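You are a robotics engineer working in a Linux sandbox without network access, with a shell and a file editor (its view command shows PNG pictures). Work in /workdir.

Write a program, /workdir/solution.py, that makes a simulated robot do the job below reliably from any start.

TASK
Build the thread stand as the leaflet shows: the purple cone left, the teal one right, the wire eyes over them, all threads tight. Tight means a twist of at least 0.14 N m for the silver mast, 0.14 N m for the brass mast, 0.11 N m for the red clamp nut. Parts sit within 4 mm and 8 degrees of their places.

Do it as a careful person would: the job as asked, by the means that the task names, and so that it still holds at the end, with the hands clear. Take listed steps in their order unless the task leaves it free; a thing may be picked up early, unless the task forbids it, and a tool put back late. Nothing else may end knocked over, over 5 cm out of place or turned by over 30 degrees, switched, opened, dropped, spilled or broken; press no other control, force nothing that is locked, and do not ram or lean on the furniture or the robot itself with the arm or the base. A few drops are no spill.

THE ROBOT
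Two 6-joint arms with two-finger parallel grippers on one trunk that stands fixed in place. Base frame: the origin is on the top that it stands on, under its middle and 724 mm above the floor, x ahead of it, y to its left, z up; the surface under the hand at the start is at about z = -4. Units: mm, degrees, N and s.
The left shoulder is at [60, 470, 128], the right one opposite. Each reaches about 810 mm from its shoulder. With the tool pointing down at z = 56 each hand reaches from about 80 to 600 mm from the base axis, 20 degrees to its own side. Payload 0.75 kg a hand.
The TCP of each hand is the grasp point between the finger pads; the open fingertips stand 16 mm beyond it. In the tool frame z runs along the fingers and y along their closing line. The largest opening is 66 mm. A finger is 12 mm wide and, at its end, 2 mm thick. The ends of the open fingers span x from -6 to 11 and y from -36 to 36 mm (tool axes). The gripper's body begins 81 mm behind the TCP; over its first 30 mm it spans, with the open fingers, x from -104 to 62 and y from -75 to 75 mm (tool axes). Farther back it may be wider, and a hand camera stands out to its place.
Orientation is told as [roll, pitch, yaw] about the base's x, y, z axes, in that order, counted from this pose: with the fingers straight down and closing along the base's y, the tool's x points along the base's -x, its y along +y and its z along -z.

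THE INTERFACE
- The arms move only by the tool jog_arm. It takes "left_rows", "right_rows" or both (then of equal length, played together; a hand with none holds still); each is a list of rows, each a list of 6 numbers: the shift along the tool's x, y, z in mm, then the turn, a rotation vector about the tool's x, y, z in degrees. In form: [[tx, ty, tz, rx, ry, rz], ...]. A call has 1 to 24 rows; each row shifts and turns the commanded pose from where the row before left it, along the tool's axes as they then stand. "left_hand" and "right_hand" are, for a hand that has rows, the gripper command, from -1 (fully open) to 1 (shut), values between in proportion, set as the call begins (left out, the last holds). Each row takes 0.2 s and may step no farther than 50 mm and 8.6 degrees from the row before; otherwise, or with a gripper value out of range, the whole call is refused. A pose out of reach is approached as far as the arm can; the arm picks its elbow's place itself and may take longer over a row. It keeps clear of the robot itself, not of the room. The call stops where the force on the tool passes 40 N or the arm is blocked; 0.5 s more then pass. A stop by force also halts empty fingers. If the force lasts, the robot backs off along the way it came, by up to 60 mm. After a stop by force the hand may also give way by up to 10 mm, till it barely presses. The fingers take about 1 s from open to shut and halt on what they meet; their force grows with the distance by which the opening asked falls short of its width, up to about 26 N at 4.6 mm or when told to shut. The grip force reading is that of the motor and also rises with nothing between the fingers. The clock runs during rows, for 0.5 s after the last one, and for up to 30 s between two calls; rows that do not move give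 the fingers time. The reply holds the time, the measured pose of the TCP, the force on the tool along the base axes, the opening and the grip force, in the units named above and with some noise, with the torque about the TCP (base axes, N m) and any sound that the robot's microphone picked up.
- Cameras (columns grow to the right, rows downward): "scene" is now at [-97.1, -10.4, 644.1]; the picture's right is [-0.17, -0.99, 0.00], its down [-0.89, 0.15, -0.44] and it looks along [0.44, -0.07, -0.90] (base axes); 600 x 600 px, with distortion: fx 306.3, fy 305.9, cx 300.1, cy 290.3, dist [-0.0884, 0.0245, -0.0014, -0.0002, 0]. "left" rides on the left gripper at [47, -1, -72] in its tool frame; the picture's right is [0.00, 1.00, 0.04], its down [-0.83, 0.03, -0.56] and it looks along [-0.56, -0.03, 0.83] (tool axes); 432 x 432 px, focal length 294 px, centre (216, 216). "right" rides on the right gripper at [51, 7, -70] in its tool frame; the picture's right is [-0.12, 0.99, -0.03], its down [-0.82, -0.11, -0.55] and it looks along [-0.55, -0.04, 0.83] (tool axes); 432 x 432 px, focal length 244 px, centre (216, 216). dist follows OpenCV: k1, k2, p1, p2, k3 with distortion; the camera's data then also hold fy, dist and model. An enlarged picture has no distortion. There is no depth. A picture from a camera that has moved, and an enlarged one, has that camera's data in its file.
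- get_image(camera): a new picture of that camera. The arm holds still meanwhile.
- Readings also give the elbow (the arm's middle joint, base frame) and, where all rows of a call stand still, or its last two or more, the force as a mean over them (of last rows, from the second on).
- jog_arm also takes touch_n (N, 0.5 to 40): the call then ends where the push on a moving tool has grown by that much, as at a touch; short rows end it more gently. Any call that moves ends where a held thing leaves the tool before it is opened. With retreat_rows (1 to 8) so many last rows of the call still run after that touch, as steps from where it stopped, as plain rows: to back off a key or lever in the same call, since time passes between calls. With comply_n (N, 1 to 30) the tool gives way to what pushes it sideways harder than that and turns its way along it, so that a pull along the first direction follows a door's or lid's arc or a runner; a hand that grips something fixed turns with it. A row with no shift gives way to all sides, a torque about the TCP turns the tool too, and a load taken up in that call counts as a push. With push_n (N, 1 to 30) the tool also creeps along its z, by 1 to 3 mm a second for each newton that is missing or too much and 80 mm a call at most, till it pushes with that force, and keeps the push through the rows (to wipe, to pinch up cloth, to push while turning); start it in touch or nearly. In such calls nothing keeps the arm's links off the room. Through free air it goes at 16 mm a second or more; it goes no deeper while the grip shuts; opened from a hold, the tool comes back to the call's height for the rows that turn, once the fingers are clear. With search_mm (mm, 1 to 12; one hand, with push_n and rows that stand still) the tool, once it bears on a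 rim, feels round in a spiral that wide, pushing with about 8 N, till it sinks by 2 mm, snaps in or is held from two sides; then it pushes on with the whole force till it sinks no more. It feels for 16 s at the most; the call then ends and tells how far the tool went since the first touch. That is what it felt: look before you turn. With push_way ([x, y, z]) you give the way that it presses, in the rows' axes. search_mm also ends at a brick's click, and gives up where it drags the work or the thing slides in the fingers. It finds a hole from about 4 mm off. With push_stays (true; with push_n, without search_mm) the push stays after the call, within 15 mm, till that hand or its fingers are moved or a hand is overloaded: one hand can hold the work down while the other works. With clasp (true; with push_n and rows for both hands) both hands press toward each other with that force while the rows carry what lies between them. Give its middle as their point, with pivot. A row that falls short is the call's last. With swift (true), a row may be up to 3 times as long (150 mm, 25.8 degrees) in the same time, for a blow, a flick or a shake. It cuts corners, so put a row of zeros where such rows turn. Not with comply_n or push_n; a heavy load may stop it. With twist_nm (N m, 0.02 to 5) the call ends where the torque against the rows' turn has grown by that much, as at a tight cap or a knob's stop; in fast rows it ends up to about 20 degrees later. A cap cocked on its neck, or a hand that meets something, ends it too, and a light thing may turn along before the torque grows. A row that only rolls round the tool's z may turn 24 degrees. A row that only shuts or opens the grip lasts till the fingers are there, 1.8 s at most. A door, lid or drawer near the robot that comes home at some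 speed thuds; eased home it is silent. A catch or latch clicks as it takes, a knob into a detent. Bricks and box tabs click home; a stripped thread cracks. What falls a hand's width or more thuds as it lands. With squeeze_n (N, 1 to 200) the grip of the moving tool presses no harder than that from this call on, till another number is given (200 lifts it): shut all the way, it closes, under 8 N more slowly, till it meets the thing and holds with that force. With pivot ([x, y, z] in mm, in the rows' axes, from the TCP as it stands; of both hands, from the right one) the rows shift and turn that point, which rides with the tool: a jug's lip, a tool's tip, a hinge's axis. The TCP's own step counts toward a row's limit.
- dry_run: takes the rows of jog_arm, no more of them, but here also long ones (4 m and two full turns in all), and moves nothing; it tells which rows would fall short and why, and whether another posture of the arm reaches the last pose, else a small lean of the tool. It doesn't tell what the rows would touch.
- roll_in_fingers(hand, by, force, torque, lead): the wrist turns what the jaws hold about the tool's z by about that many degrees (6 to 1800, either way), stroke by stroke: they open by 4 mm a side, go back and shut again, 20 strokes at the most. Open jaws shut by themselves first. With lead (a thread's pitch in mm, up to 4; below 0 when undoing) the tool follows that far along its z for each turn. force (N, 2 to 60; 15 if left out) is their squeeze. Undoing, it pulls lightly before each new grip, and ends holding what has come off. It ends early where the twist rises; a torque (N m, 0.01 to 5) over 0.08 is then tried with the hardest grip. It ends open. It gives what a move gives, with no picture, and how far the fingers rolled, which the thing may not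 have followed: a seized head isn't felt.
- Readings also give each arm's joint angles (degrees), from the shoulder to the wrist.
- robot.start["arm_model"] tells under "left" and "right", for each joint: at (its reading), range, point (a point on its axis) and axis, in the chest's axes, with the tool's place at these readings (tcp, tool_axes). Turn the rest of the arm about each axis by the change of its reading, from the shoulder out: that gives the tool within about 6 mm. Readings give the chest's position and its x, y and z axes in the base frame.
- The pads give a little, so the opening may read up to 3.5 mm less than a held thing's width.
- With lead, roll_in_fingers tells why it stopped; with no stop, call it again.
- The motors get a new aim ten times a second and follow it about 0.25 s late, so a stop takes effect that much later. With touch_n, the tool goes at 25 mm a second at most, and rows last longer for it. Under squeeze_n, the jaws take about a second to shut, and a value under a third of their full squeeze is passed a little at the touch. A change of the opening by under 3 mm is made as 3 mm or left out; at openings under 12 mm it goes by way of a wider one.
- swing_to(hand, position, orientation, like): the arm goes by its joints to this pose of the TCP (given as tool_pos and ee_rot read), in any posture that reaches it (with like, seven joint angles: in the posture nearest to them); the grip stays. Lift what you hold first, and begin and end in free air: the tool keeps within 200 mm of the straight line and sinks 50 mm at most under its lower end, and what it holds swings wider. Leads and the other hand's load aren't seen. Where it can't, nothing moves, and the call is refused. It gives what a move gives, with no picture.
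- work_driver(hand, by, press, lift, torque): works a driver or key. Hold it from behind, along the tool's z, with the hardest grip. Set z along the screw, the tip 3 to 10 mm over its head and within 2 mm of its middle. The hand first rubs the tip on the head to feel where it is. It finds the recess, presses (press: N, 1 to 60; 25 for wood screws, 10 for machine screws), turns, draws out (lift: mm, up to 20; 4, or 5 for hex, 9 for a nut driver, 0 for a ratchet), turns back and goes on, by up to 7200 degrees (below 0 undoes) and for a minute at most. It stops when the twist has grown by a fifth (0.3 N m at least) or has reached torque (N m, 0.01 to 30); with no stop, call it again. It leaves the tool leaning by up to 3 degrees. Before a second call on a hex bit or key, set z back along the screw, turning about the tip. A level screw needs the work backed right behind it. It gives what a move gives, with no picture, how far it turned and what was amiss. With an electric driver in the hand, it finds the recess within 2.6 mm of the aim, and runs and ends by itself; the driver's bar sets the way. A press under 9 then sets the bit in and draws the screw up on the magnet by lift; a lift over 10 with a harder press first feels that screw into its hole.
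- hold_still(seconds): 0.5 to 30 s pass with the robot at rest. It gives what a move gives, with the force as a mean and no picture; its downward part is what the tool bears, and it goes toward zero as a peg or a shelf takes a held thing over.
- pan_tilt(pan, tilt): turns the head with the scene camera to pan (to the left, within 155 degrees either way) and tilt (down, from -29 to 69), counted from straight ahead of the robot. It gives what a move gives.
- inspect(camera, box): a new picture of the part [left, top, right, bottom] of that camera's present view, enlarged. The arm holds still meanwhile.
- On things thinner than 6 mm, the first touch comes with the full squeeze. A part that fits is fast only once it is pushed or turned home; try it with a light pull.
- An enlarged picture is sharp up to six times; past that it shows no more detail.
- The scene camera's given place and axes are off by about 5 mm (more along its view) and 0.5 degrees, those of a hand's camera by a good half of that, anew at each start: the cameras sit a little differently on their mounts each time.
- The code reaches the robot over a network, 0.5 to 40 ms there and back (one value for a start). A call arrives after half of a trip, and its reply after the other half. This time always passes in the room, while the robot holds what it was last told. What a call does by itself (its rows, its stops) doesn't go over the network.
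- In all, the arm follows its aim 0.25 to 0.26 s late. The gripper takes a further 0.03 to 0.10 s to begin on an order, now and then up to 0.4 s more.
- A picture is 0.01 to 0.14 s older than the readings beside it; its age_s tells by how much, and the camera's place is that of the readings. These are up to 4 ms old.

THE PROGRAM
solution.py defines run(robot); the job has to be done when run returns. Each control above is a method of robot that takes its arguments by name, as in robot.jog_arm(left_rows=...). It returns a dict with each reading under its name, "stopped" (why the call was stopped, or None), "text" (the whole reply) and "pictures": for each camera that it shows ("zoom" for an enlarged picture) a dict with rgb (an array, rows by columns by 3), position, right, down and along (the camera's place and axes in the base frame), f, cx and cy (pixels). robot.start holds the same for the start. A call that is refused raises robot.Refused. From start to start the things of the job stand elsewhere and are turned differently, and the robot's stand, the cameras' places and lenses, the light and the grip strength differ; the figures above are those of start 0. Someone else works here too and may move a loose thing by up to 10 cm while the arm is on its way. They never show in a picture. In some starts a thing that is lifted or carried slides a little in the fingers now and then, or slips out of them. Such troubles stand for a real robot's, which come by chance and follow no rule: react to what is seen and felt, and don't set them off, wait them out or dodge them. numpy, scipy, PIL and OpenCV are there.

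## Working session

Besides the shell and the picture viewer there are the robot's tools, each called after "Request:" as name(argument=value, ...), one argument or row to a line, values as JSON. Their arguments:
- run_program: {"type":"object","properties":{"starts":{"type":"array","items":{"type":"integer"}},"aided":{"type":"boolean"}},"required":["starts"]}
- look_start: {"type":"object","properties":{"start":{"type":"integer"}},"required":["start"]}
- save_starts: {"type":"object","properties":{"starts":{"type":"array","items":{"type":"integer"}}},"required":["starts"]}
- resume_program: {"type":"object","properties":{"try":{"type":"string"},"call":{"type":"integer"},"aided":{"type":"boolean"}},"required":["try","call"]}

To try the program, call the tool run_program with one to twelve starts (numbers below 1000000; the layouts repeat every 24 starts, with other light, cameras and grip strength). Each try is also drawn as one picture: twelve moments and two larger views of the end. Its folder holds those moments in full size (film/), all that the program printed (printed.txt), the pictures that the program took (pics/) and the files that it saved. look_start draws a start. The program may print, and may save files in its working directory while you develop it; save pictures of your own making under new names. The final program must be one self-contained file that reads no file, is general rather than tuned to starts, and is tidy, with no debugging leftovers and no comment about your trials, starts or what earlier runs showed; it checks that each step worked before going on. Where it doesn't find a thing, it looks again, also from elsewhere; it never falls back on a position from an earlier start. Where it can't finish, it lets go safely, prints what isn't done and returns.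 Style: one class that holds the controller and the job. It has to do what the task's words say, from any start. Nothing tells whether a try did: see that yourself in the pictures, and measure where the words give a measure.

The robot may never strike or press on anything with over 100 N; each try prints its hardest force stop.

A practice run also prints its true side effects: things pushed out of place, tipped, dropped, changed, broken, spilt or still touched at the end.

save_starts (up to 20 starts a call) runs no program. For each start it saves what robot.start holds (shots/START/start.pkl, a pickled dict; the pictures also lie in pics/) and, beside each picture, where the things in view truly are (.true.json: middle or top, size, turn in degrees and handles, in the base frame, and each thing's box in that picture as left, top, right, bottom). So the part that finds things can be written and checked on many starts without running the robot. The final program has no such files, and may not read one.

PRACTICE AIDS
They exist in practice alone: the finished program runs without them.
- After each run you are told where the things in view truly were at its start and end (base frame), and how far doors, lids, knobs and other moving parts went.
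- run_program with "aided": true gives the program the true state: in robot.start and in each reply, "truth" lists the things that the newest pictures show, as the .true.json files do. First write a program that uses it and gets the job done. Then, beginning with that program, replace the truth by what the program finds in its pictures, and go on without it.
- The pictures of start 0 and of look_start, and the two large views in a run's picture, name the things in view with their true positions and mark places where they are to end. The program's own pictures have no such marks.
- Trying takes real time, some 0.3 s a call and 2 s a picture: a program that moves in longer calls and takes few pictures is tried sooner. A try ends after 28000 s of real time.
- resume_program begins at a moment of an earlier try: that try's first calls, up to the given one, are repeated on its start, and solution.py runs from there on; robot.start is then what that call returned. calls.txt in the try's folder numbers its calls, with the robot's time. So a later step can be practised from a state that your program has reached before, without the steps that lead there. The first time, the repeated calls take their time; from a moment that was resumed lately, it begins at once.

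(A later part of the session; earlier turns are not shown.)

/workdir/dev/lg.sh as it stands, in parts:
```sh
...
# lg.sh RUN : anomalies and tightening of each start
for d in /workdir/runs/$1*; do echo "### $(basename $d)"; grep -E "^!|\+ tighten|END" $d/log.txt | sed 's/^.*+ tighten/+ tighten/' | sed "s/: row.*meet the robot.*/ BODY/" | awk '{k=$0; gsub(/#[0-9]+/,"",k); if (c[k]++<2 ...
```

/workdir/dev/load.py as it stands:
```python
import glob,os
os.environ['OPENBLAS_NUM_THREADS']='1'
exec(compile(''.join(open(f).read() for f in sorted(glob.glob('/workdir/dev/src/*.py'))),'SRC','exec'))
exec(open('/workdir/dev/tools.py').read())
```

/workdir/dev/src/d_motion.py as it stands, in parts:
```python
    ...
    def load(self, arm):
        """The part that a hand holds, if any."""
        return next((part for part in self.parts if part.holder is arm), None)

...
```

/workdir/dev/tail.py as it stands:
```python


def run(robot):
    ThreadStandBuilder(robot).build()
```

```bash
cd /workdir && cat dev/src/d_motion.py; cat dev/build.sh; cat dev/full.py; ls dev
```

```text
    # ------------------------------------------------------------ moving

    def command(self, control, **arguments):
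        """Runs one of the robot's moving controls and takes in its readings."""
        reply = getattr(self.robot, control)(**arguments)
        for arm in self.arms:
            before = arm.joints
            self.read(arm, reply)
            keep = 0.98 * np.exp(-2 * length(arm.joints - before))
            arm.play.value = motion(keep * step_of(arm.play.value))
            self.doubt(arm.play, PLAY * np.sqrt(1 - keep ** 2), keep=keep)
        return reply

    def jog(self, arm, rows, **options):
        rows = np.round(np.asarray(rows, float), 3).tolist()
        return self.command("jog_arm", **{arm.name + "_rows": rows}, **options)

    def fingers(self, arm, opening, squeeze=200):
        order = {arm.name + "_hand": float(np.clip(1 - 2 * opening / OPEN, -1, 1))}
        return self.jog(arm, np.zeros((3, 6)), squeeze_n=squeeze, **order)

    def follow(self, arm, path, effort=1.0, **options):
        """Runs through joint readings, aiming ahead of sag and friction; returns a stop's reason."""
        longest = np.array([49, 8.5]) * (3 if options.get("swift") else 1)
        for piece in np.array_split(path, 1 + len(path) // 23):
            aims, lead = [arm.joints - sag(arm.joints) + arm.lead], arm.lead
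            for before, joints in zip([arm.joints, *piece], piece):
                most = effort * stiction(joints)
                lead = np.clip(lead + 20 * (joints - before), -most, most)
                aims.append(joints - sag(joints) + lead)
            rows = rows_through(links(np.array(aims + aims[-1:]))[-1])
            rows /= np.maximum(length(rows.reshape(-1, 2, 3)) / longest, 1).max(1)[:, None]
            stopped = self.jog(arm, rows, **options)["stopped"]
            most = stiction(arm.joints) + 0.3 * DEG
            arm.lead = np.clip(sag(arm.joints) + (aims[-1] - arm.joints) * (not stopped), -most, most)
            if (part := self.load(arm)) and arm.opening < 0.4 * GRIPS[part.kind].width:
                part.known, part.holder = False, None
                raise RuntimeError(f"the {part.name} has left the fingers")
            if stopped:
                return stopped
        return None

    def glide(self, arm, goal, pace=10):
        """Moves the tool straight toward a world pose, as far as it reaches, at mm a row."""
        start = self.place(arm)
        count = length((step_of(inv(start) @ goal) / spread(pace, 4)).reshape(2, 3)).max()
        path = self.joints_at(arm, between(start, goal, int(count) + 1))
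        if (able := np.logical_and.accumulate(slack(path) > -7)).any():
            self.follow(arm, path[able])

    def settle(self, arm, goal, within=1.0, tip=(0, 0, 10)):
        """Lets the joints creep up to a pose, till a point of the tool is near enough."""
        joints, effort, last = self.joints_at(arm, goal), np.zeros(6), np.zeros(6)
        for _ in range(10):
            error = inv(goal) @ self.place(arm)
            if length(turned(goal, carry(error, tip) - tip) * (1, 1, 0.6)) < within \
                    and length(step_of(error)[3:]) < within * DEG:
                break
            way = np.sign(joints - arm.joints) * (abs(joints - arm.joints) > NEAR_ENOUGH)
            effort, last = abs(way) * np.where(way == last, effort + 0.2, 0.5), way
            self.follow(arm, joints[None], effort)

    def load(self, arm):
        """The part that a hand holds, if any."""
        return next((part for part in self.parts if part.holder is arm), None)

    def clearance(self, arm, opening, ignore=None, alone=False):
        """A function that tells how near the arm and its load come to anything at given joints."""
        hand, load, other = hand_balls(opening), self.load(arm), self.other(arm)
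        if load and load is not ignore:
            cloud = carry(load.own.value, skin(load.solids, 12)) / self.scale.value
            hand = np.vstack([hand, np.c_[cloud, np.ones(len(cloud))]])
        tree = cKDTree(self.obstacles(ignore))
        fixed = FIXED_BALLS * self.scale.value
        robot = np.vstack([
            self.body(other, other.rest if alone else other.joints, hand_balls(other.opening)),
            np.c_[carry(self.base.value, fixed[:, :3]), fixed[:, 3]]])

        def gaps(joints):
            balls = self.body(arm, joints, hand)[..., len(ARM_BALLS[1]):, :]
            centres, radii = balls[..., :3], balls[..., 3]
            to_things = tree.query(centres, distance_upper_bound=80)[0]
            to_ground = centres[..., 2] - self.ground(centres)
            to_robot = (cdist(centres.reshape(-1, 3), robot[:, :3]) - robot[:, 3]).min(1)
            to_leaflet = (centres - (BOARD[0], 0, TABLE)) @ LEAFLET_FACING + 50 * (radii < 15)
            nearest = np.min([to_things, to_ground, to_robot.reshape(radii.shape), to_leaflet], 0)
            return (nearest - radii - np.clip(radii - 9, -4, 6)).min(-1)
        return gaps

    def obstacles(self, ignore):
        return np.vstack([self.cloud(thing) for thing in self.standing() if thing is not ignore])

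    def other(self, arm):
        return self.arms[arm is self.arms[0]]

    def sweep(self, start, end):
        """Joint readings from one posture to another, a row apart."""
        steps = length(rows_through(links(np.linspace(start, end, 6))[-1]).reshape(-1, 2, 3))
        return np.linspace(start, end, 2 + int(5 * (steps / (28, 6.5)).max()))[1:]

    def permitted(self, arm, tools):
        """Asks the robot whether its own body lets an arm go to some world poses, with a margin."""
        joints = self.joints_at(arm, np.array(tools))
        path = np.vstack([np.linspace(arm.joints, joints[0], 6), joints + (0, 0, DEG, 0, 0, 0)])
        rows = rows_through(links(path)[-1]).round(3).tolist()
        verdict = self.robot.dry_run(**{arm.name + "_rows": rows})["text"]
        return all(int(row) < 5 for row in re.findall(r"\d+", verdict.split("(")[0]))

    def route(self, arm, goal):
        """The postures on the shortest way to a world pose that keeps clear of everything."""
        gaps, random = self.clearance(arm, arm.opening), np.random.default_rng(0)
        tools = np.array([self.place(arm), goal])
        ends = self.joints_at(arm, tools)
        vias = np.linspace(*ends, 5).repeat(40, 0) + random.uniform(0.2, 1, (200, 1)) * DEG \
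            * random.normal((0, -20, 10, 0, 0, 0), (12, 20, 20, 4, 15, 4), (200, 6))
        vias = vias[(slack(vias) > 0) & (gaps(vias) > 20)]
        above = np.vstack([self.joints_at(arm, shift(z=rise) @ tools) for rise in (50, 100, 160)])
        nodes = np.vstack([ends, above[slack(above) > 0], vias[::1 + len(vias) // 40]])
        at_ends = gaps(ends)

        @cache
        def leg(one, two):
            path = np.linspace(nodes[one], nodes[two], 2 * len(self.sweep(*nodes[[one, two]])) + 3)
            return gaps(path), cdist(self.bones(arm, path)[-1][:, :3, 3], tools[:, :3, 3])

        for wanted in (18, 11, 5):
            def free(one, two):
                room, from_ends = leg(min(one, two), max(one, two))
                return (room > (at_ends - 2 + from_ends * wanted / 120).min(1).clip(max=wanted)).all()

            if way := shortest_way(cdist(*[nodes * (3, 3, 2, 1, 1, 0.3)] * 2) + 0.2, free):
                return nodes[way[1:]]
        raise RuntimeError(f"the {arm.name} arm has no free way")

    def travel(self, arm, goal):
        for posture in self.route(arm, goal):
            if stopped := self.follow(arm, self.sweep(arm.joints, posture)):
                raise RuntimeError(f"the {arm.name} arm was stopped: {stopped}")

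    def parked(self, arm):
        return abs(arm.rest - arm.joints).max() < 5 * DEG

    def park(self, arm):
        """Takes an empty hand to where it waits and its camera watches the board."""
        if not self.parked(arm):
            self.travel(arm, self.bones(arm, arm.rest)[-1])
        if arm.opening < OPEN - 4:
            self.fingers(arm, OPEN)

    def standing(self):
        """All things whose places are known and that no hand holds."""
        return [thing for thing in self.things if thing.known and not self.held(thing)]

    def held(self, thing):
        return any(thing.holder is arm for arm in self.arms)

    def vantages(self, arm):
        """Takes an arm through several postures over the board, and pauses in each."""
        x, y, _ = carry(inv(self.root(arm)), (0, 0, 0))
        for heading, reach, height, tilt, bank, twist in (
                (-10, 300, 230, 10, 20, 0), (10, 360, 200, 0, -15, 80), (0, 470, 190, 0, 0, 150),
                (-8, 440, 185, 5, 0, -85), (8, 430, 270, 25, 0, 0)):
            goal = self.root(arm) @ spin("z", np.arctan2(y, x) + arm.side * heading * DEG) \
                @ shift(reach, 0, height - 120) @ spin("y", -tilt * DEG) @ spin("x", bank * DEG) \
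                @ spin("z", -arm.side * twist * DEG) @ DOWN
            joints = self.joints_at(arm, goal)
            if slack(joints) > 0 and self.clearance(arm, OPEN)(joints) > 30:
                self.travel(arm, goal)
                yield
        self.park(arm)
#!/bin/bash
# build.sh            -> final solution ; build.sh exp.py -> dev solution
cd /workdir
if [ -z "$1" ]; then cat dev/src/*.py dev/tail.py > solution.py; else cat dev/src/*.py dev/debug.py dev/$1 > solution.py; fi
python -m py_compile solution.py
def run(robot): Dev(Spy(robot)).build()
__pycache__
a1.py
b0.py
ba.py
ba2.py
build.sh
collect.py
debug.py
ed.py
full.py
k1.py
k2.py
k3.py
k_008_start0.pkl
k_008_start3.pkl
kin.py
lg.sh
load.py
shapes0.py
src
src_v1
t1.py
t2.py
t3.py
t3.sh
t4.py
t5.py
t6.py
t7.py
t8.py
t9.py
tail.py
tools.py
vis.py
x1.py
x2.py
x3.py
x4.py
x5.py
x6.py
```

```bash
cd /workdir && cat dev/debug.py dev/tail.py dev/t9.py; grep -E "^==|^\+|^!" runs/024_start27/log.txt | sed -n '/guide bar/,$p' | cut -c1-220 | head -60
```

```text
# ---- dev layer
import os,traceback
exec(open('/workdir/dev/tools.py').read())
LOG=open('log.txt','w')
def log(*a): print(*a,file=LOG,flush=True)
class Spy:
    def __init__(s,r,n=0): s.r=r; s.n=n; s.start=r.start; s.Refused=r.Refused; s.truth=r.start.get('truth'); s.last=r.start
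    def __getattr__(s,name):
        def f(**k):
            o=getattr(s.r,name)(**k); s.n+=1
            if o.get('truth'): s.truth=o['truth']
            if 'left_tool_pos' in o:
                s.last=o
                ex=[l for l in o['text'].split('\n') if not l.startswith(('time','left_','right_','chest','head','left joints','right joints','truth'))]
                if ex or o['stopped']: ex=[x.replace('out of reach, approached as far as the arm can','') for x in ex]; log('!  #%d %s: %s'%(s.n,name,' / '.join(ex)[:200] or o['stopped']))
            return o
        return f
def sp(T): return step_of(T)/spread(1,1)
class Dev(ThreadStandBuilder):
    pics=True
    def ck(s,name):
        pickle.dump({k:v for k,v in s.__dict__.items() if k!='robot'},open('ck_%d.pkl'%(s.robot.n),'wb')); log('==',name,'#%d'%s.robot.n,'t=%.0f cpu=%.0f'%(s.robot.last['time'],time.process_time()))
    def read(s,a,r): super().read(a,r); a.force=np.array(r[a.name+'_wrist_force']); a.torque=np.array(r[a.name+'_ft_torque'])
    def permitted(s,*a): r=super().permitted(*a); r or log('+ refused'); return r
    def run_down(s,p,t): log('+ run_down %.2f'%t); super().run_down(p,t)
    def advance(s,p): s.ck(p.name); super().advance(p)
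    def screw(s,p): s.ck('screw'); super().screw(p)
    def attempt(s,step,*a):
        def f(*a):
            try: step(*a)
            except Exception as e: log('!! #%d'%s.robot.n,e,[x.name for x in traceback.extract_tb(e.__traceback__) if x.lineno<LINES][1:]); raise
        return super().attempt(f,*a)
    def draw(s,vs,name='look'):
        if s.pics: Image.fromarray(np.hstack([overlay(s,v,500,'%d %s'%(s.robot.n,v.camera.name)) for v in vs])).save('%s_%04d.jpg'%(name,s.robot.n),quality=88)
    def look(s,things,*a,**k):
        before=[s.place(t) for t in things]; arms=[s.place(x) for x in s.arms]
        vs=super().look(things,*a,**k)
        log('  #%d look'%s.robot.n,' '.join('%s %d%%/%d%s'%(t.kind[:3],100*t.match,t.shown,'' if (d:=length(carry(s.place(t),t.middle)-carry(b,t.middle)))<1 else ' d%.0f'%d) for t,b in zip(things,before) if t.shown>60),'| arms',*['%.1f'%length(s.place(x)[:3,3]-b[:3,3]) for x,b in zip(s.arms,arms)])
        s.draw(vs); return vs
    def track(s,vs,t,*a):
        m,b=t.match,s.place(t); super().track(vs,t,*a)
        if t.match!=m: log('!  #%d track'%s.robot.n,t.name,'%d->%d%%'%(100*m,100*t.match),sp(inv(b)@s.place(t))); s.draw(vs)
        elif m<SURE: log('!  #%d weak'%s.robot.n,t.name,'%d%%'%(100*m))
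    def settle(s,arm,goal,within=1.0,tip=(0,0,10)):
        s._e=[length(carry(s.place(arm),tip)-carry(goal,tip))]; s._g=(goal,tip); super().settle(arm,goal,within,tip); s._e[-1]>1.6*within and log('  settle',np.array(s._e)); s._g=None
    def follow(s,arm,*a,**k):
        r=super().follow(arm,*a,**k)
        if getattr(s,'_g',None): s._e.append(length(carry(s.place(arm),s._g[1])-carry(*s._g)))
        return r
    def rel(s,p,label=''): T=s.misfit(p); log(label,p.name,'at',T[:3,3],'tilt',T[:2,2]/DEG,*(['yaw %.1f'%(heading(T)/DEG)] if p.kind=='bar' else []),*(['in hand',p.own.value[:3,3],p.own.value[:2,2]/DEG,'F',p.holder.force] if s.held(p) else ['foot',sp(s.place(s.foot))[[0,1,5]],'%d%%'%(100*p.match)]))
    def watch(s,p,*a,**k): super().watch(p,*a,**k); s.rel(p,'   ')
    def plan(s,p,*a,**k):
        P=super().plan(p,*a,**k)
        if P: log('+ plan',p.name,P.arm.name,'tilt %.0f'%(180-lean(P.grip)),'cost %.1f'%-P.score)
        return P
    def arc(s,p,*a,**k): P=super().arc(p,*a,**k); log('+ arc',p.name,P.arm.name,'tilt %.0f'%(180-lean(P.grips[0])),'deg',7.5*(len(P.grips)-1)); return P
    def swing(s,arc,*a,**k):
        r=super().swing(arc,*a,**k)
        if arc.arm.opening<29:
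            T=arc.arm.twist; s._w=getattr(s,'_w',[])+[(arc.arm.opening,100*T,length(arc.arm.force))]; print(' w%.1f T%d F%.0f'%s._w[-1],end=',',file=LOG)
        return r
    def tighten(s,p):
        s.ck('tighten'); s._w=[]; super().tighten(p); w=np.array(s._w); log('+ tighten',p.name,p.tight,'n',len(w),'w',w[-5:,0],'T',w[-5:,1].round().astype(int),'median %d'%np.median(w[:,1]))
    def let_go(s,*a): log(); super().let_go(*a)
    def check_stand(s,p):
        super().check_stand(p)
        if p is not s.foot: s.rel(p,'+ #%d STAND'%s.robot.n)
        else: log('+ #%d FOOT'%s.robot.n,sp(s.place(s.foot))[[0,1,5]])
    def examine(s,v,t,g): super().examine(v,t,g); s._x=max(getattr(s,'_x',(0,)),(t.match*(t.shown>30)*all(v is not u for u in s._v),id(v),v),key=lambda e:e[0])
    def find(s,t,views,*a):
        was=s.middle(t) if t.known else None; s._x=(0,0,None); s._v=views
        ok=super().find(t,views,*a); new=was is None or not ok or length(s.middle(t)-was)>3
        log('!' if s.robot.n>60 and new or not ok or s._x[0]<SURE else ' ',' #%d find'%s.robot.n,t.name,views[0].camera.name,ok,'%d%%'%(100*s._x[0]),s.middle(t).round(),'lean %.0f'%lean(s.place(t)),'' if was is None else 'was %s'%was.round())
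        if ok and new: s.draw([s._x[2]],'find')
        s._x=s._v=None; return ok
    def state(s,a,label=''): log('  #%d'%s.robot.n,label,s.place(a)[:3,3],'F',a.force,'T',np.round(a.torque*100).astype(int),'w %.1f'%a.opening,'q6 %.0f'%(a.joints[5]/DEG))
    def snap(s,c,r,name):
        Image.fromarray(np.hstack([cv2.resize(s.view(x,c,r).rgb,(432,432),interpolation=cv2.INTER_AREA) for x in (s.head,s.arms[0].camera,s.arms[1].camera)])).save(name+'.png')
    def build(s):
        super().build(); log('== END',[p.name for p in s.parts if not s.done(p)],'t=%.0f'%s.robot.last['time'])
LINES=log.__code__.co_firstlineno
def resume(robot,path):
    path=glob.glob('/workdir/runs/'+path+'*.pkl')[0]
    B=Dev.__new__(Dev); B.__dict__=pickle.load(open(path,'rb')); B.robot=Spy(robot,int(path[:-4].split('_')[-1]))
    for t in B.things:
        t.solids=SHAPES[t.kind]
        if not hasattr(t,'side'): t.side=int(np.sign(t.own.value[1,3])) if t.kind in('spindle','saucer','cone') and t.holder else {'purple cone':1,'teal cone':-1}.get(t.name,0); t.tight=t.kind!='nut' and bool(t.holder)
    return B
def go_on(B):
    B.survey=lambda:None; inst=B.install; B.install=lambda p: B.done(p) or inst(p); ck=B.ck
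    def ck2(n):
        d={k:B.__dict__.pop(k) for k in ('survey','install','ck')}; ck(n); B.__dict__.update(d)
    B.ck=ck2; B.build()
def tr(B,*keys):
    B.robot.get_image(camera='scene'); log('   TRUE',[(t['name'][:9],t['centre'],t['yaw'],t['tilt']) for t in B.robot.truth or [] if any(key in t['name'] for key in keys)])
def Y(B,l):
    B.robot.get_image(camera='scene'); T={k:t for k in ('guide','red clamp','foot','brass') for t in B.robot.truth or [] if k in t['name']}
    log(l,'bar',T['guide']['yaw'],'nut',T.get('red clamp',{}).get('yaw'),T.get('red clamp',{}).get('centre'),'brass',T.get('brass',{}).get('yaw'),'foot',T['foot']['yaw'],T['foot']['tilt'])


def run(robot):
    ThreadStandBuilder(robot).build()
exec(open('/workdir/dev/load.py').read())
def ld(run,n):
    fs=sorted(glob.glob('/workdir/runs/%s/ck_*.pkl'%run),key=lambda f:int(f[:-4].split('_')[-1])); f=[f for f in fs if int(f[:-4].split('_')[-1])<=n][-1]
    B=ThreadStandBuilder.__new__(ThreadStandBuilder); B.__dict__=pickle.load(open(f,'rb')); return B
== guide bar #863 t=919 cpu=127
+ refused
+ plan guide bar left tilt 24 cost 16.7
+ #937 STAND guide bar at [0.6 0.1 0.2] tilt [-0.8  0.2] yaw -0.3 foot [45.8 -2.6 -1.7] 88%
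== clamp nut #937 t=989 cpu=134
+ plan clamp nut right tilt 12 cost 7.4
+ #1006 STAND clamp nut at [-0.1 -0.   7.3] tilt [-0.3 -0.3] foot [45.8 -2.6 -1.7] 77%
== screw #1006 t=1052 cpu=142
+ run_down 6.98
+ arc clamp nut right tilt 20 deg 150.0
+ #1176 STAND clamp nut at [0.1 0.  1.3] tilt [-0.7 -0.2] foot [45.9 -2.7 -1.6] 79%
!  #1183 weak guide bar 13%
!! #1183 the guide bar is not seen where it should be ['screw', 'square_bar', 'check_bar', 'check_stand']
== clamp nut #1185 t=1385 cpu=147
!  #1201 find guide bar scene False 39% [ 39.  28. 219.] lean 0 
== screw #1201 t=1391 cpu=164
+ run_down 0.99
+ arc clamp nut right tilt 20 deg 165.0
+ #1252 STAND clamp nut at [0.  0.  0.7] tilt [-0.7 -0.1] foot [45.9 -2.6 -1.7] 78%
+ #1259 STAND guide bar at [ 0.2 -0.7  0.4] tilt [-0.3 -0.2] yaw -90.1 foot [45.9 -2.6 -1.7] 81%
+ plan guide bar right tilt 36 cost 9.6
!  #1270 jog_arm: right hand : row 7 (row 7: joint 6 at its end (1 is at the shoulder); short by 1.0 mm and 4.0 degrees)
!  #1271 jog_arm: right hand : row 1 (row 1: joint 6 at its end (1 is at the shoulder); short by 9.0 mm and 8.0 degrees)
!  #1272 jog_arm: right hand : row 1 (row 1: joint 6 at its end (1 is at the shoulder); short by 9.0 mm and 8.0 degrees)
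!  #1273 jog_arm: right hand : row 1 (row 1: joint 6 at its end (1 is at the shoulder); short by 8.0 mm and 8.0 degrees)
!  #1274 jog_arm: right hand : row 1 (row 1: joint 6 at its end (1 is at the shoulder); short by 8.0 mm and 8.0 degrees)
!  #1275 jog_arm: right hand : row 1 (row 1: joint 6 at its end (1 is at the shoulder); short by 8.0 mm and 8.0 degrees)
!  #1276 jog_arm: right hand : row 1 (row 1: joint 6 at its end (1 is at the shoulder); short by 8.0 mm and 8.0 degrees)
!  #1277 jog_arm: right hand : row 1 (row 1: joint 6 at its end (1 is at the shoulder); short by 7.0 mm and 8.0 degrees)
!  #1278 jog_arm: right hand : row 1 (row 1: joint 6 at its end (1 is at the shoulder); short by 7.0 mm and 8.0 degrees)
!  #1279 jog_arm: right hand : row 1 (row 1: joint 6 at its end (1 is at the shoulder); short by 7.0 mm and 8.0 degrees)
!  #1280 jog_arm: right hand : row 1 (row 1: joint 6 at its end (1 is at the shoulder); short by 6.0 mm and 8.0 degrees)
!  #1288 track guide bar 9->84% [  0.3   0.3   3.2   0.8  -0.6 -20.9]
+ #1288 STAND guide bar at [0.7 0.3 0.7] tilt [-1.   0.3] yaw -22.0 foot [45.9 -2.6 -1.7] 84%
!  #1295 weak guide bar 16%
!! #1295 the guide bar is not seen where it should be ['screw', 'square_bar', 'check_bar', 'check_stand']
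== clamp nut #1297 t=1520 cpu=173
!  #1314 find guide bar scene False 39% [ 39.  28. 219.] lean 0 
== screw #1314 t=1528 cpu=192
!  #1321 weak guide bar 17%
!! #1321 the guide bar is not seen where it should be ['screw', 'square_bar', 'check_bar', 'check_stand']
== clamp nut #1321 t=1528 cpu=194
!  #1335 find guide bar scene False 39% [ 37.  27. 219.] lean 0 
== screw #1335 t=1528 cpu=210
!  #1342 weak guide bar 18%
!! #1342 the guide bar is not seen where it should be ['screw', 'square_bar', 'check_bar', 'check_stand']
== clamp nut #1342 t=1528 cpu=212
!  #1355 find guide bar scene False 39% [ 39.  28. 219.] lean 0 
== screw #1355 t=1528 cpu=230
!  #1362 weak guide bar 17%
!! #1362 the guide bar is not seen where it should be ['screw', 'square_bar', 'check_bar', 'check_stand']
== clamp nut #1362 t=1528 cpu=232
!  #1376 find guide bar scene False 39% [ 39.  27. 219.] lean 0 
== screw #1376 t=1528 cpu=248
!  #1383 weak guide bar 16%
!! #1383 the guide bar is not seen where it should be ['screw', 'square_bar', 'check_bar', 'check_stand']
== clamp nut #1383 t=1528 cpu=250
!  #1397 find guide bar scene False 39% [ 38.  27. 219.] lean 0 
== screw #1397 t=1528 cpu=268
!  #1404 weak guide bar 17%
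```

```bash
cd /workdir/runs/024_start27 && ls look_11[78]* look_125* look_129*; python -c "
from PIL import Image
import numpy as np
ims=[np.array(Image.open(f'look_{n}.jpg').resize((1200,400))) for n in ('1176','1183','1295')]
Image.fromarray(np.vstack(ims)).save('/tmp/a.jpg')"; sed -n '/run_down 6.98/,/1176 STAND/p' log.txt | cut -c1-900
```

```text
look_1173.jpg
look_1176.jpg
look_1180.jpg
look_1183.jpg
look_1252.jpg
look_1256.jpg
look_1259.jpg
look_1292.jpg
look_1295.jpg
+ run_down 6.98
  #1011 look boa 79%/208 sil 67%/69 bra 86%/256 con 88%/88 bar 90%/830 nut 76%/449 | arms 0.1 0.6
+ arc clamp nut right tilt 20 deg 150.0
 w23.7 T7 F10, w23.7 T9 F11, w23.7 T8 F8, w23.7 T12 F8, w23.7 T7 F4, w23.7 T9 F7,  settle [3.7 3.5 3.5 2.6 2.5 2.  1.6 5.1 4.  4.  2.6]
 w23.8 T11 F7, w23.8 T7 F10, w23.8 T6 F8, w23.8 T6 F8, w23.7 T8 F9, w23.8 T6 F8, w23.7 T8 F5, w23.8 T11 F7, w23.7 T9 F5, w23.8 T8 F4, w23.7 T10 F7,
  #1173 look boa 92%/427 foo 82%/588 sil 79%/316 bra 87%/308 sau 86%/189 sau 79%/377 con 89%/612 con 90%/357 bar 84%/486 nut 81%/138 | arms 0.4 0.1
  #1176 look boa 91%/87 bra 92%/230 bar 90%/1015 nut 79%/535 | arms 0.5 0.2
+ #1176 STAND clamp nut at [0.1 0.  1.3] tilt [-0.7 -0.2] foot [45.9 -2.7 -1.6] 79%
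```

View /tmp/a.jpg

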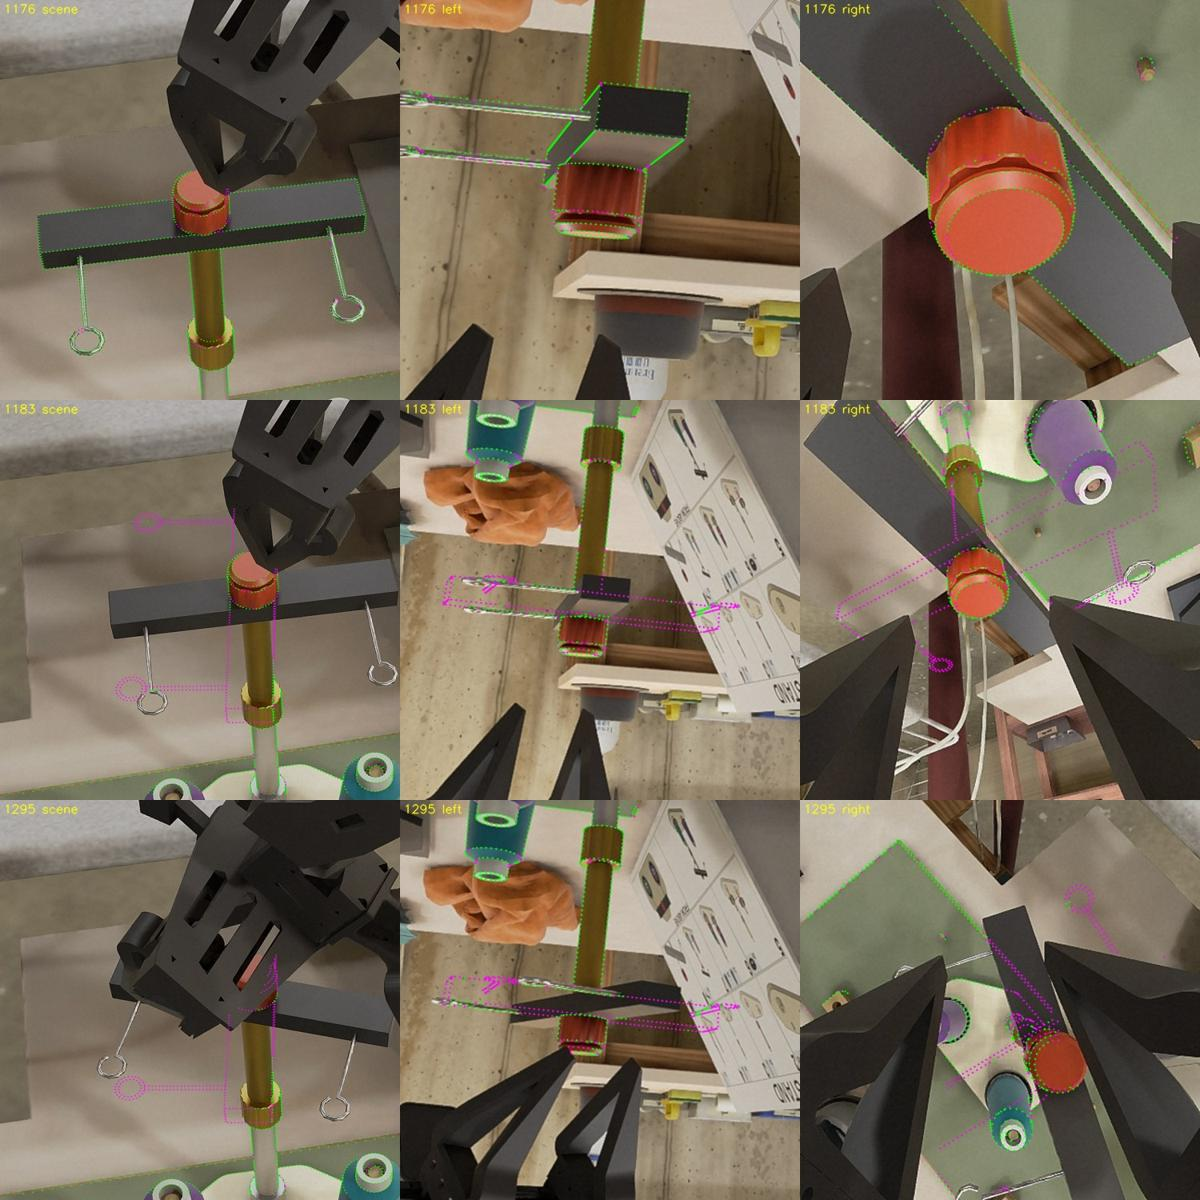

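```bash
cd /workdir/runs/024_start27 && sed -n '/run_down 0.99/,/1259 STAND/p' log.txt | cut -c1-400; cd ..; for s in 27 28 30 39; do echo "## $s"; grep -E "run_down|\+ arc|STAND (silver|brass|clamp|guide)|\+ tighten" 024_start$s/log.txt | sed 's/^.*+ /+ /' | cut -c1-130 | head -22; done
```

```text
+ run_down 0.99
  #1206 look boa 75%/277 sil 71%/78 bra 62%/391 con 88%/100 nut 81%/441 | arms 0.0 0.7
+ arc clamp nut right tilt 20 deg 165.0
 w25.3 T13 F7, w23.7 T11 F5, w25.3 T7 F10,
  #1249 look boa 86%/434 foo 82%/588 sil 77%/316 bra 58%/350 sau 84%/189 sau 81%/378 con 76%/610 con 89%/357 nut 75%/143 | arms 0.2 0.3
  #1252 look boa 58%/81 bra 39%/386 nut 78%/511 | arms 0.1 0.1
+ #1252 STAND clamp nut at [0.  0.  0.7] tilt [-0.7 -0.1] foot [45.9 -2.6 -1.7] 78%
  #1256 look boa 93%/394 foo 82%/588 sil 79%/316 bra 84%/228 sau 85%/189 sau 81%/378 con 88%/525 con 89%/357 bar 88%/557 d1 nut 77%/146 | arms 0.0 0.2
  #1259 look boa 90%/220 foo 97%/74 sil 79%/185 bra 85%/243 con 90%/149 con 90%/212 bar 81%/1019 nut 73%/301 | arms 0.2 0.1
+ #1259 STAND guide bar at [ 0.2 -0.7  0.4] tilt [-0.3 -0.2] yaw -90.1 foot [45.9 -2.6 -1.7] 81%
## 27
+ #119 STAND silver mast at [0.1 0.  2.9] tilt [-0.2 -0. ] foot [45.6 -0.   0.1] 84%
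+ run_down 2.00
+ arc silver mast right tilt 0 deg 330.0
+ #162 STAND silver mast at [ 0.1 -0.1  0.6] tilt [-0.1 -0. ] foot [45.1 -2.1 -1. ] 81%
+ arc silver mast right tilt 28 deg 262.5
+ #226 STAND silver mast at [ 0.1 -0.1 -0.1] tilt [-0.2  0.1] foot [45.2 -2.  -1. ] 78%
+ tighten silver mast True n 28 w [21.8 21.8 21.7 22.3 23. ] T [24 18 30 42 26] median 2
+ #301 STAND silver mast at [ 0.2 -0.1 -0. ] tilt [-0.3  0.1] foot [45.1 -2.  -1.1] 82%
+ #338 STAND brass mast at [ 0.1 -0.1  2.9] tilt [-0.2  0. ] foot [45.1 -1.9 -1.1] 88%
+ run_down 1.93
+ arc brass mast right tilt 10 deg 262.5
+ #393 STAND brass mast at [ 0.1 -0.1  0.5] tilt [-0.1  0. ] foot [45.9 -2.6 -1.5] 89%
+ arc brass mast right tilt 28 deg 225.0
+ #463 STAND brass mast at [ 0.1 -0.1 -0.2] tilt [-0.1  0. ] foot [45.9 -2.7 -1.6] 83%
+ tighten brass mast True n 32 w [21.8 21.8 21.8 22.5 23.2] T [17 14 25 33 21] median 3
+ #937 STAND guide bar at [0.6 0.1 0.2] tilt [-0.8  0.2] yaw -0.3 foot [45.8 -2.6 -1.7] 88%
+ #1006 STAND clamp nut at [-0.1 -0.   7.3] tilt [-0.3 -0.3] foot [45.8 -2.6 -1.7] 77%
+ run_down 6.98
+ arc clamp nut right tilt 20 deg 150.0
+ #1176 STAND clamp nut at [0.1 0.  1.3] tilt [-0.7 -0.2] foot [45.9 -2.7 -1.6] 79%
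+ run_down 0.99
+ arc clamp nut right tilt 20 deg 165.0
## 28
+ #118 STAND silver mast at [ 0.1 -0.1  3.1] tilt [-0.4  0.1] foot [45.7  0.2  0.1] 78%
+ run_down 2.09
+ arc silver mast left tilt 0 deg 322.5
+ #163 STAND silver mast at [ 0.2 -0.2  0.6] tilt [-0.4  0.1] foot [45.7  0.3  0.1] 80%
+ arc silver mast right tilt 28 deg 270.0
+ #229 STAND silver mast at [ 0.1 -0.2 -0.2] tilt [-0.2 -0. ] foot [44.9 -1.1 -0.7] 78%
+ tighten silver mast True n 25 w [22.7 22.  22.  22.  22.7] T [-4  9 23 28 45] median 4
+ #296 STAND silver mast at [ 0.1 -0.2 -0.1] tilt [-0.3  0. ] foot [44.7 -1.  -0.6] 78%
+ #316 STAND brass mast at [0. 0. 3.] tilt [-0.2 -0. ] foot [44.8 -1.  -0.6] 86%
+ run_down 2.02
+ arc brass mast right tilt 10 deg 262.5
+ #361 STAND brass mast at [ 0.1 -0.   0.6] tilt [-0.2  0. ] foot [44.9 -1.1 -0.6] 86%
+ arc brass mast right tilt 28 deg 232.5
+ #428 STAND brass mast at [ 0.  -0.  -0.1] tilt [-0.2 -0. ] foot [44.9 -1.1 -0.7] 83%
+ tighten brass mast True n 31 w [23.6 23.6 23.2 22.5 22.1] T [33 22 10 -5 52] median 6
+ #832 STAND guide bar at [-0.8  0.8  0.2] tilt [-0.3  0.1] yaw -0.0 foot [44.8 -1.  -0.8] 85%
+ #879 STAND clamp nut at [-0.  -0.   6.3] tilt [-0.8 -0.4] foot [44.7 -1.1 -0.8] 78%
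+ run_down 5.99
+ arc clamp nut right tilt 20 deg 150.0
+ #1014 STAND clamp nut at [-0.1 -0.   0.8] tilt [-0.7 -0.4] foot [44.8 -1.3 -0.8] 79%
+ #1043 STAND guide bar at [-0.8  0.5  0.3] tilt [-0.4  0.2] yaw -0.3 foot [44.8 -1.  -0.8] 81%
+ arc clamp nut right tilt 20 deg 157.5
## 30
+ #121 STAND silver mast at [0.2 0.1 3.3] tilt [-0.3  0. ] foot [45.7 -0.2 -0.1] 78%
+ run_down 2.31
+ arc silver mast right tilt 0 deg 330.0
+ #158 STAND silver mast at [0.3 0.  0.6] tilt [-0.3  0. ] foot [45.6 -0.5 -0.3] 79%
+ arc silver mast left tilt 28 deg 262.5
+ #215 STAND silver mast at [ 0.1 -0.  -0.1] tilt [-0.4  0. ] foot [45.7 -0.1 -0.2] 72%
+ tighten silver mast True n 26 w [21.6 21.6 22.5 22.5 22.5] T [ 7  4 25 25 46] median 1
+ #273 STAND silver mast at [ 0.1  0.  -0.1] tilt [-0.3  0.1] foot [45.6 -0.1 -0.2] 75%
+ #298 STAND brass mast at [-0.  -0.   3.4] tilt [-0.2  0.1] foot [45.7 -0.  -0.2] 86%
+ run_down 2.37
+ arc brass mast left tilt 10 deg 232.5
+ #361 STAND brass mast at [0.  0.  0.7] tilt [-0.2  0. ] foot [46.1  0.4  0.1] 86%
+ arc brass mast left tilt 28 deg 217.5
+ #429 STAND brass mast at [ 0.  0. -0.] tilt [-0.1  0.1] foot [46.7  0.8  0.6] 83%
+ tighten brass mast True n 33 w [23.4 22.8 21.9 22.2 23.1] T [ 8  1 -3 36 25] median 4
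+ #920 STAND guide bar at [0.2 0.9 0.3] tilt [-0.6  0.1] yaw 0.1 foot [46.5  0.9  0.6] 86%
+ #1060 STAND clamp nut at [-0.4 -0.4  5.7] tilt [-0.2  0.9] foot [46.6  1.   0.6] 78%
+ run_down 5.33
+ arc clamp nut left tilt 20 deg 142.5
+ #1181 STAND clamp nut at [-0.2 -0.1  0.9] tilt [0.1 0.4] foot [46.5  0.9  0.5] 79%
+ #1188 STAND guide bar at [0.1 0.7 0.4] tilt [-0.5 -0. ] yaw 0.0 foot [46.5  0.9  0.5] 84%
+ arc clamp nut left tilt 20 deg 150.0
## 39
+ #119 STAND silver mast at [0.3 0.2 3.2] tilt [-0.2 -0.2] foot [45.6 -0.3  0.1] 81%
+ run_down 2.18
+ arc silver mast right tilt 0 deg 322.5
+ #158 STAND silver mast at [0.3 0.1 0.6] tilt [-0.2 -0.1] foot [45.7 -0.3  0.1] 81%
+ arc silver mast right tilt 28 deg 300.0
+ #214 STAND silver mast at [ 0.3  0.1 -0.1] tilt [-0.2 -0.1] foot [45.8 -0.2  0.1] 77%
+ tighten silver mast True n 24 w [21.4 21.4 21.4 21.4 21.6] T [ 2  7 22 16 46] median 0
+ #268 STAND brass mast at [-0.   0.1  3.2] tilt [-0.1  0. ] foot [45.7 -0.3  0. ] 85%
+ run_down 2.18
+ arc brass mast right tilt 10 deg 322.5
+ #315 STAND brass mast at [-0.   0.1  0.6] tilt [-0.1  0. ] foot [45.8 -0.2  0.2] 86%
+ arc brass mast right tilt 28 deg 247.5
+ #383 STAND brass mast at [-0.   0.1  0. ] tilt [-0.1  0. ] foot [45.9 -0.2  0. ] 83%
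+ tighten brass mast True n 30 w [21.8 21.8 21.8 22.4 23.1] T [13 16 21 32 21] median 5
+ #759 STAND guide bar at [ -39.6  226.  -213.3] tilt [ 0.  -0.2] yaw 0.1 foot [45.7 -0.  -0.2] 87%
+ #852 STAND guide bar at [-0.6  0.5  0.3] tilt [-0.7  0.1] yaw -0.1 foot [45.8  0.  -0.2] 86%
+ #923 STAND clamp nut at [ 0.  -0.   7.2] tilt [-0.4 -0.3] foot [45.7 -0.  -0.2] 74%
+ run_down 6.85
+ arc clamp nut right tilt 10 deg 180.0
+ #1101 STAND clamp nut at [ 0.1 -0.1  0.8] tilt [-0.5 -0.2] foot [46.  -0.7 -0.4] 81%
+ #1108 STAND guide bar at [-0.9 -0.1  0.2] tilt [-0.3 -0. ] yaw 0.0 foot [46.2 -0.7 -0.4] 82%
+ arc clamp nut right tilt 10 deg 180.0
```

```bash
cd /workdir/runs/024_start30 && sed -n '/== clamp nut/,/1060 STAND/p' log.txt | cut -c1-200 | head -50; ls look_09[2-5]*; python -c "
from PIL import Image
import numpy as np,glob
fs=sorted(glob.glob('look_09[3-4]*'))[:4]
ims=[np.array(Image.open(f).resize((1050,350))) for f in fs]
Image.fromarray(np.vstack(ims)).save('/tmp/a.jpg')"
```

```text
== clamp nut #920 t=987 cpu=133
+ plan clamp nut left tilt 120 cost 36.9
+ plan clamp nut left tilt 120 cost 39.1
+ plan clamp nut right tilt 60 cost 11.6
  #934 look boa 96%/128 sau 88%/155 con 91%/296 bar 93%/192 nut 53%/307 | arms 1.4 0.0
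!  #934 track clamp nut 53->61% [-6.4 -0.  -0.3  1.6 30.9  5.8]
  #948 look nut 50%/203 d5 boa 84%/141 foo 100%/63 sil 78%/180 bra 79%/126 sau 89%/96 con 93%/293 con 92%/206 bar 90%/224 | arms 1.8 1.1
!  #948 weak clamp nut 50%
    clamp nut at [  64.1  130.7 -187.1] tilt [ 19.5 -38.8] in hand [ 1.9 -0.4 14.8] [-52.3  -0.1] F [-0.6 -0.4 -2. ]
!  #952 jog_arm: heard: thud / stopped in row 8 (left hand): the held thing left the tool; the commanded pose is now the measured one
!! #952 the clamp nut has left the fingers ['mount', 'lay_down', 'bring', 'travel', 'follow']
  #957 look nut 26%/332 d2 | arms 0.9 0.6
== clamp nut #957 t=1047 cpu=158
!  #972 find clamp nut scene True 64% [ 93. 303.  13.] lean 87 
+ plan clamp nut left tilt 60 cost 20.8
  #979 look boa 85%/110 nut 78%/443 | arms 1.0 0.2
  settle [4.3 2.6 2.5 2.6 2.5 2.4 2.4 2.5 2.4 2.5 2.3]
  #996 look nut 80%/216 d3 boa 92%/95 bra 91%/88 con 87%/233 con 89%/212 | arms 0.8 0.7
    clamp nut at [   3.6  317.9 -182. ] tilt [ 35.5 -44.9] in hand [-7.8  0.1 14.2] [49.5 -0.2] F [-1.3  1.3 -1.9]
  #1003 look nut 75%/308 boa 88%/189 bra 82%/209 bar 90%/1131 | arms 0.5 0.5
    clamp nut at [ 4.1  1.2 25.5] tilt [-0.1 -0.6] in hand [-7.6  0.3 13.9] [49.8 -0.5] F [-1.3  3.8 -0.6]
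  settle [12.   5.4  4.   3.3  3.4  3.1  1.6  1.5  1.5  1.4  1.4]
  #1016 look nut 73%/313 boa 82%/196 bra 89%/243 bar 89%/1104 | arms 0.3 0.5
    clamp nut at [ 1.2  0.  14. ] tilt [ 0.1 -0. ] in hand [-7.7  0.4 14. ] [49.8 -0.5] F [ 0.8 -1.4  0.6]
  settle [1.3 2.  2.2 1.9 2.1 2.1 1.8 0.6 0.8 1.4 1.4]
  #1029 look nut 74%/314 boa 88%/206 bra 90%/240 bar 88%/1105 | arms 0.3 0.5
    clamp nut at [ 0.5  0.8 13.2] tilt [-0.1 -0.3] in hand [-7.7  0.4 14. ] [49.8 -0.6] F [ 0.2 -0.7  0.4]
  settle [1.5 1.1 2.  1.3 1.3 1.2 0.9 0.9 1.6 0.8 1.6]
  #1042 look nut 73%/312 boa 84%/205 bra 91%/238 bar 87%/1108 | arms 0.4 0.4
    clamp nut at [ 0.3  0.7 12.8] tilt [-0.1 -0.2] in hand [-7.7  0.4 14.1] [49.8 -0.6] F [-0.3  0.5 -2. ]
  #1047 look nut 77%/314 boa 86%/196 bra 89%/241 bar 89%/1105 | arms 0.5 0.5
    clamp nut at [ 0.5 -0.1 13.8] tilt [0.1 0.2] in hand [-7.7  0.4 14.2] [49.8 -0.6] F [-0.3  0.2 -0.7]
  #1051 look nut 73%/313 boa 85%/187 bra 91%/223 bar 83%/1086 | arms 0.9 0.4
    clamp nut at [-0.4 -0.5  5.7] tilt [0.  0.6] in hand [-7.6  0.4 14.1] [49.9 -0.4] F [-0.9  3.3  6.7]

  #1057 look boa 87%/337 foo 75%/688 sil 75%/245 bra 88%/214 sau 72%/288 sau 73%/322 con 88%/441 con 85%/541 bar 90%/384 | arms 0.6 1.4
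  #1060 look boa 89%/135 bra 93%/219 con 88%/97 bar 89%/1093 nut 78%/545 d1 | arms 0.3 0.4
+ #1060 STAND clamp nut at [-0.4 -0.4  5.7] tilt [-0.2  0.9] foot [46.6  1.   0.6] 78%
look_0920.jpg
look_0934.jpg
look_0948.jpg
look_0957.jpg
```

View /tmp/a.jpg

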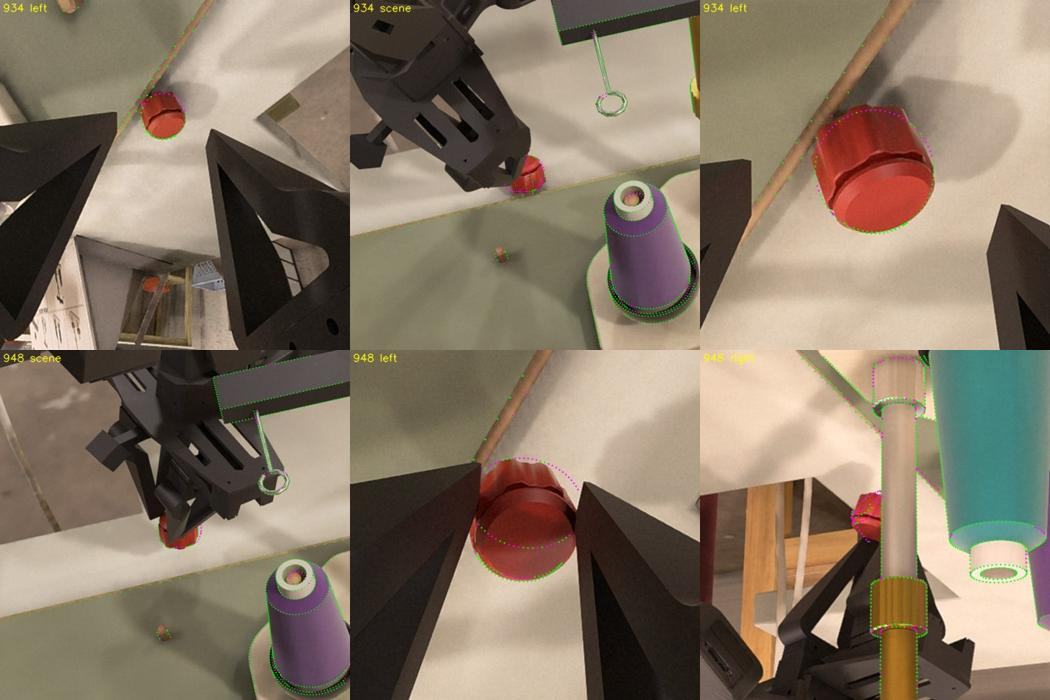

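```bash
cd /workdir && cat dev/load.py; grep -n "^def \|^class " dev/tools.py; ls runs/024_start30/pics | sed -n '1,4p'; ls runs/024_start30/pics | wc -l; sed -n '928,936p' runs/024_start30/calls.txt | cut -c1-150; grep -c . runs/024_start30/calls.txt; cat runs/024_start30/pics/$(ls runs/024_start30/pics | grep json | sed -n 50p)| head -c 600; du -sh runs; df -h /workdir | tail -1; for d in runs/02[14]*; do grep -h "find clamp" $d/log.txt | head -1 | cut -c1-90; done
```

```text
import glob,os
os.environ['OPENBLAS_NUM_THREADS']='1'
exec(compile(''.join(open(f).read() for f in sorted(glob.glob('/workdir/dev/src/*.py'))),'SRC','exec'))
exec(open('/workdir/dev/tools.py').read())
5:class Offline:
30:def overlay(B,v,size=None,label=''):
39:def sheet(ims,cols,out='/workdir/pics/m.png'):
43:def true_world(truth):
000_left.json
000_left.png
000_right.json
000_right.png
906
928 1017.6 s dry_run
929 1019.0 s dry_run
930 1023.0 s jog_arm
931 1024.3 s jog_arm
932 1024.3 s get_image
933 1024.4 s inspect
934 1024.5 s inspect
935 1026.0 s jog_arm
936 1026.9 s jog_arm
1278
{"position": [264.8, 5.4, 263.5], "right": [0.6764, -0.736, 0.0255], "down": [-0.6018, -0.5325, 0.5952], "along": [-0.4246, -0.418, -0.8032], "f": 247.2, "cx": 216.0, "cy": 216.0, "age_s": 0.048}2.5G	runs
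/dev/vda        252G  4.0G   78G   5% /
   #33 find clamp nut scene True 70% [-111. -145.    9.] lean 1 
   #30 find clamp nut scene True 85% [  13. -286.    9.] lean 0 
   #31 find clamp nut scene True 76% [ -11. -176.    9.] lean 0 
   #30 find clamp nut scene True 79% [ -20. -139.    9.] lean 1 
   #31 find clamp nut scene True 74% [ -11. -176.    9.] lean 0 
   #30 find clamp nut scene True 79% [ -20. -139.    9.] lean 1 
   #32 find clamp nut scene True 67% [142. 127.  10.] lean 103 
   #31 find clamp nut scene True 71% [-156. -141.    1.] lean 91 
```

```bash
cd /workdir && sed -n 1,42p dev/tools.py | cut -c1-260; ls runs/024_start30/pics | grep json | tail -130 | head -5; awk '$4=="get_image"||$4=="inspect"{n++; if($1>=932&&$1<=934) print $1,n}' runs/024_start30/calls.txt; ls shots | tr '\n' ' '; python - <<'E'
import json,glob
for s in range(24):
    fs=glob.glob(f'/workdir/shots/{s}/pics/*scene.true.json')
    if not fs: continue
    T=json.load(open(fs[0])); T=T if isinstance(T,list) else T.get('things',T)
    print(s,[(t['name'][:9],round(t.get('tilt',0))) for t in T if abs(t.get('tilt',0))>8 and 'leaf' not in t['name']], 'nut' if any('red clamp' in t['name'] for t in T) else 'NO NUT')
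E
```

```text
# exec'd after the solution source: offline robot + overlays
import pickle,glob,sys,time
from PIL import Image
np.set_printoptions(precision=1,suppress=True,linewidth=200)
class Offline:
    class Refused(Exception): pass
    def __init__(s,f):
        st,r,s.truth,s.pics=pickle.load(open(f,'rb'))
        s.start=dict(r,pictures={c:s.pics[c][0] for c in s.pics}); s.n=0
        s.truth=s.truth+[t for t in st['truth'] if not any(t['name']==u['name'] and np.linalg.norm(np.subtract(t.get('centre',0),u.get('centre',0)))<120 for u in s.truth)]
    def get_image(s,camera): return {'pictures':{camera:s.pics[camera][0]}}
    def inspect(s,camera,box):
        s.n+=1
        p=s.pics[camera][0]; n=len(p['rgb']); k=n/(box[2]-box[0]); m=(np.array(box[:2])+box[2:])/2
        ray=(m-[p['cx'],p['cy']])/p['f']; r0=ray.copy()
        for _ in range(8): ray=r0/(1+np.dot(p.get('dist',(0,0))[:2],(ray@ray)**np.array([1,2])))
        f=p['f']*k; c=n/2-f*ray; best=None
        srcs=sorted([z for z in s.pics[camera] if 'dist' not in z],key=lambda z:z['f'])
        def warp(z):
            a=f/z['f']; im=z['rgb'] if a>.8 else cv2.GaussianBlur(z['rgb'],(0,0),.4/a)
            M=np.array([[a,0,c[0]-.5-a*(z['cx']-.5)],[0,a,c[1]-.5-a*(z['cy']-.5)]])
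            return cv2.warpAffine(im,M,(n,n),flags=cv2.INTER_CUBIC,borderMode=cv2.BORDER_REPLICATE).astype(np.float32),cv2.warpAffine(np.minimum(cv2.distanceTransform(np.pad(np.ones((n-2,n-2),np.uint8),1),cv2.DIST_C,3)/25,1),M,(n,n))[...,None]
        out=warp(srcs[0])[0]
        for z in srcs[1:]:
            if z['f']>1.8*f: continue
            im,w=warp(z)
            if w.sum()>100: out+=w*(im*(out*w).sum((0,1))/(im*w).sum((0,1))-out)
        q={kk:v for kk,v in p.items() if kk not in('dist','fy')}; q.update(rgb=out.clip(0,255).astype(np.uint8),f=f,cx=c[0],cy=c[1])
        return {'pictures':{'zoom':q}}
def overlay(B,v,size=None,label=''):
    k=2; im=cv2.resize(v.rgb,None,fx=k,fy=k,interpolation=cv2.INTER_CUBIC)
    O=B.outlines([v],[t for t in B.things if t.known]); B.project(O)
    for o in O:
        _,off,st,_,fine,_=measure(o,1); hit=(np.minimum(2*st,1)*(abs(off.T)<1.8*fine).T).max(1)
        for u,h in zip((pixels(v,o.local)+.5)*k-.5,hit): cv2.circle(im,tuple(int(x) for x in np.rint(u*8)),13,(0,255,0) if h>.5 else (255,0,255),-1,cv2.LINE_AA,3)
    if size: im=cv2.resize(im,(size,size),interpolation=cv2.INTER_AREA)
    cv2.putText(im,label,(4,16),0,.5,(255,255,0),1,cv2.LINE_AA)
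    return im
def sheet(ims,cols,out='/workdir/pics/m.png'):
    ims=list(ims)
    while len(ims)%cols: ims.append(ims[0]*0)
    Image.fromarray(np.vstack([np.hstack(ims[i:i+cols]) for i in range(0,len(ims),cols)])).save(out)
684_zoom.json
685_zoom.json
686_zoom.json
687_zoom.json
690_zoom.json
932 356
933 357
934 358
0 1 10 11 12 13 14 15 16 17 18 19 2 20 21 22 23 3 4 5 6 7 8 9 0 [('teal serg', 95)] nut
1 [] nut
2 [('cone sauc', 24)] nut
3 [] nut
4 [('cone sauc', 17)] nut
5 [] nut
6 [('cone sauc', 16), ('red clamp', 30)] nut
7 [('cone sauc', 16)] nut
8 [('cone sauc', 14), ('cone sauc', 22)] nut
9 [('cone sauc', 21)] nut
10 [('cone sauc', 16), ('teal serg', 95)] nut
11 [] nut
12 [] nut
13 [] nut
14 [] nut
15 [('red clamp', 90)] nut
16 [('cone sauc', 15)] nut
17 [] nut
18 [] nut
19 [('cone sauc', 20), ('cone sauc', 17), ('red clamp', 37)] nut
20 [] nut
21 [('cone sauc', 14)] nut
22 [] nut
23 [('cone sauc', 20)] nut
```

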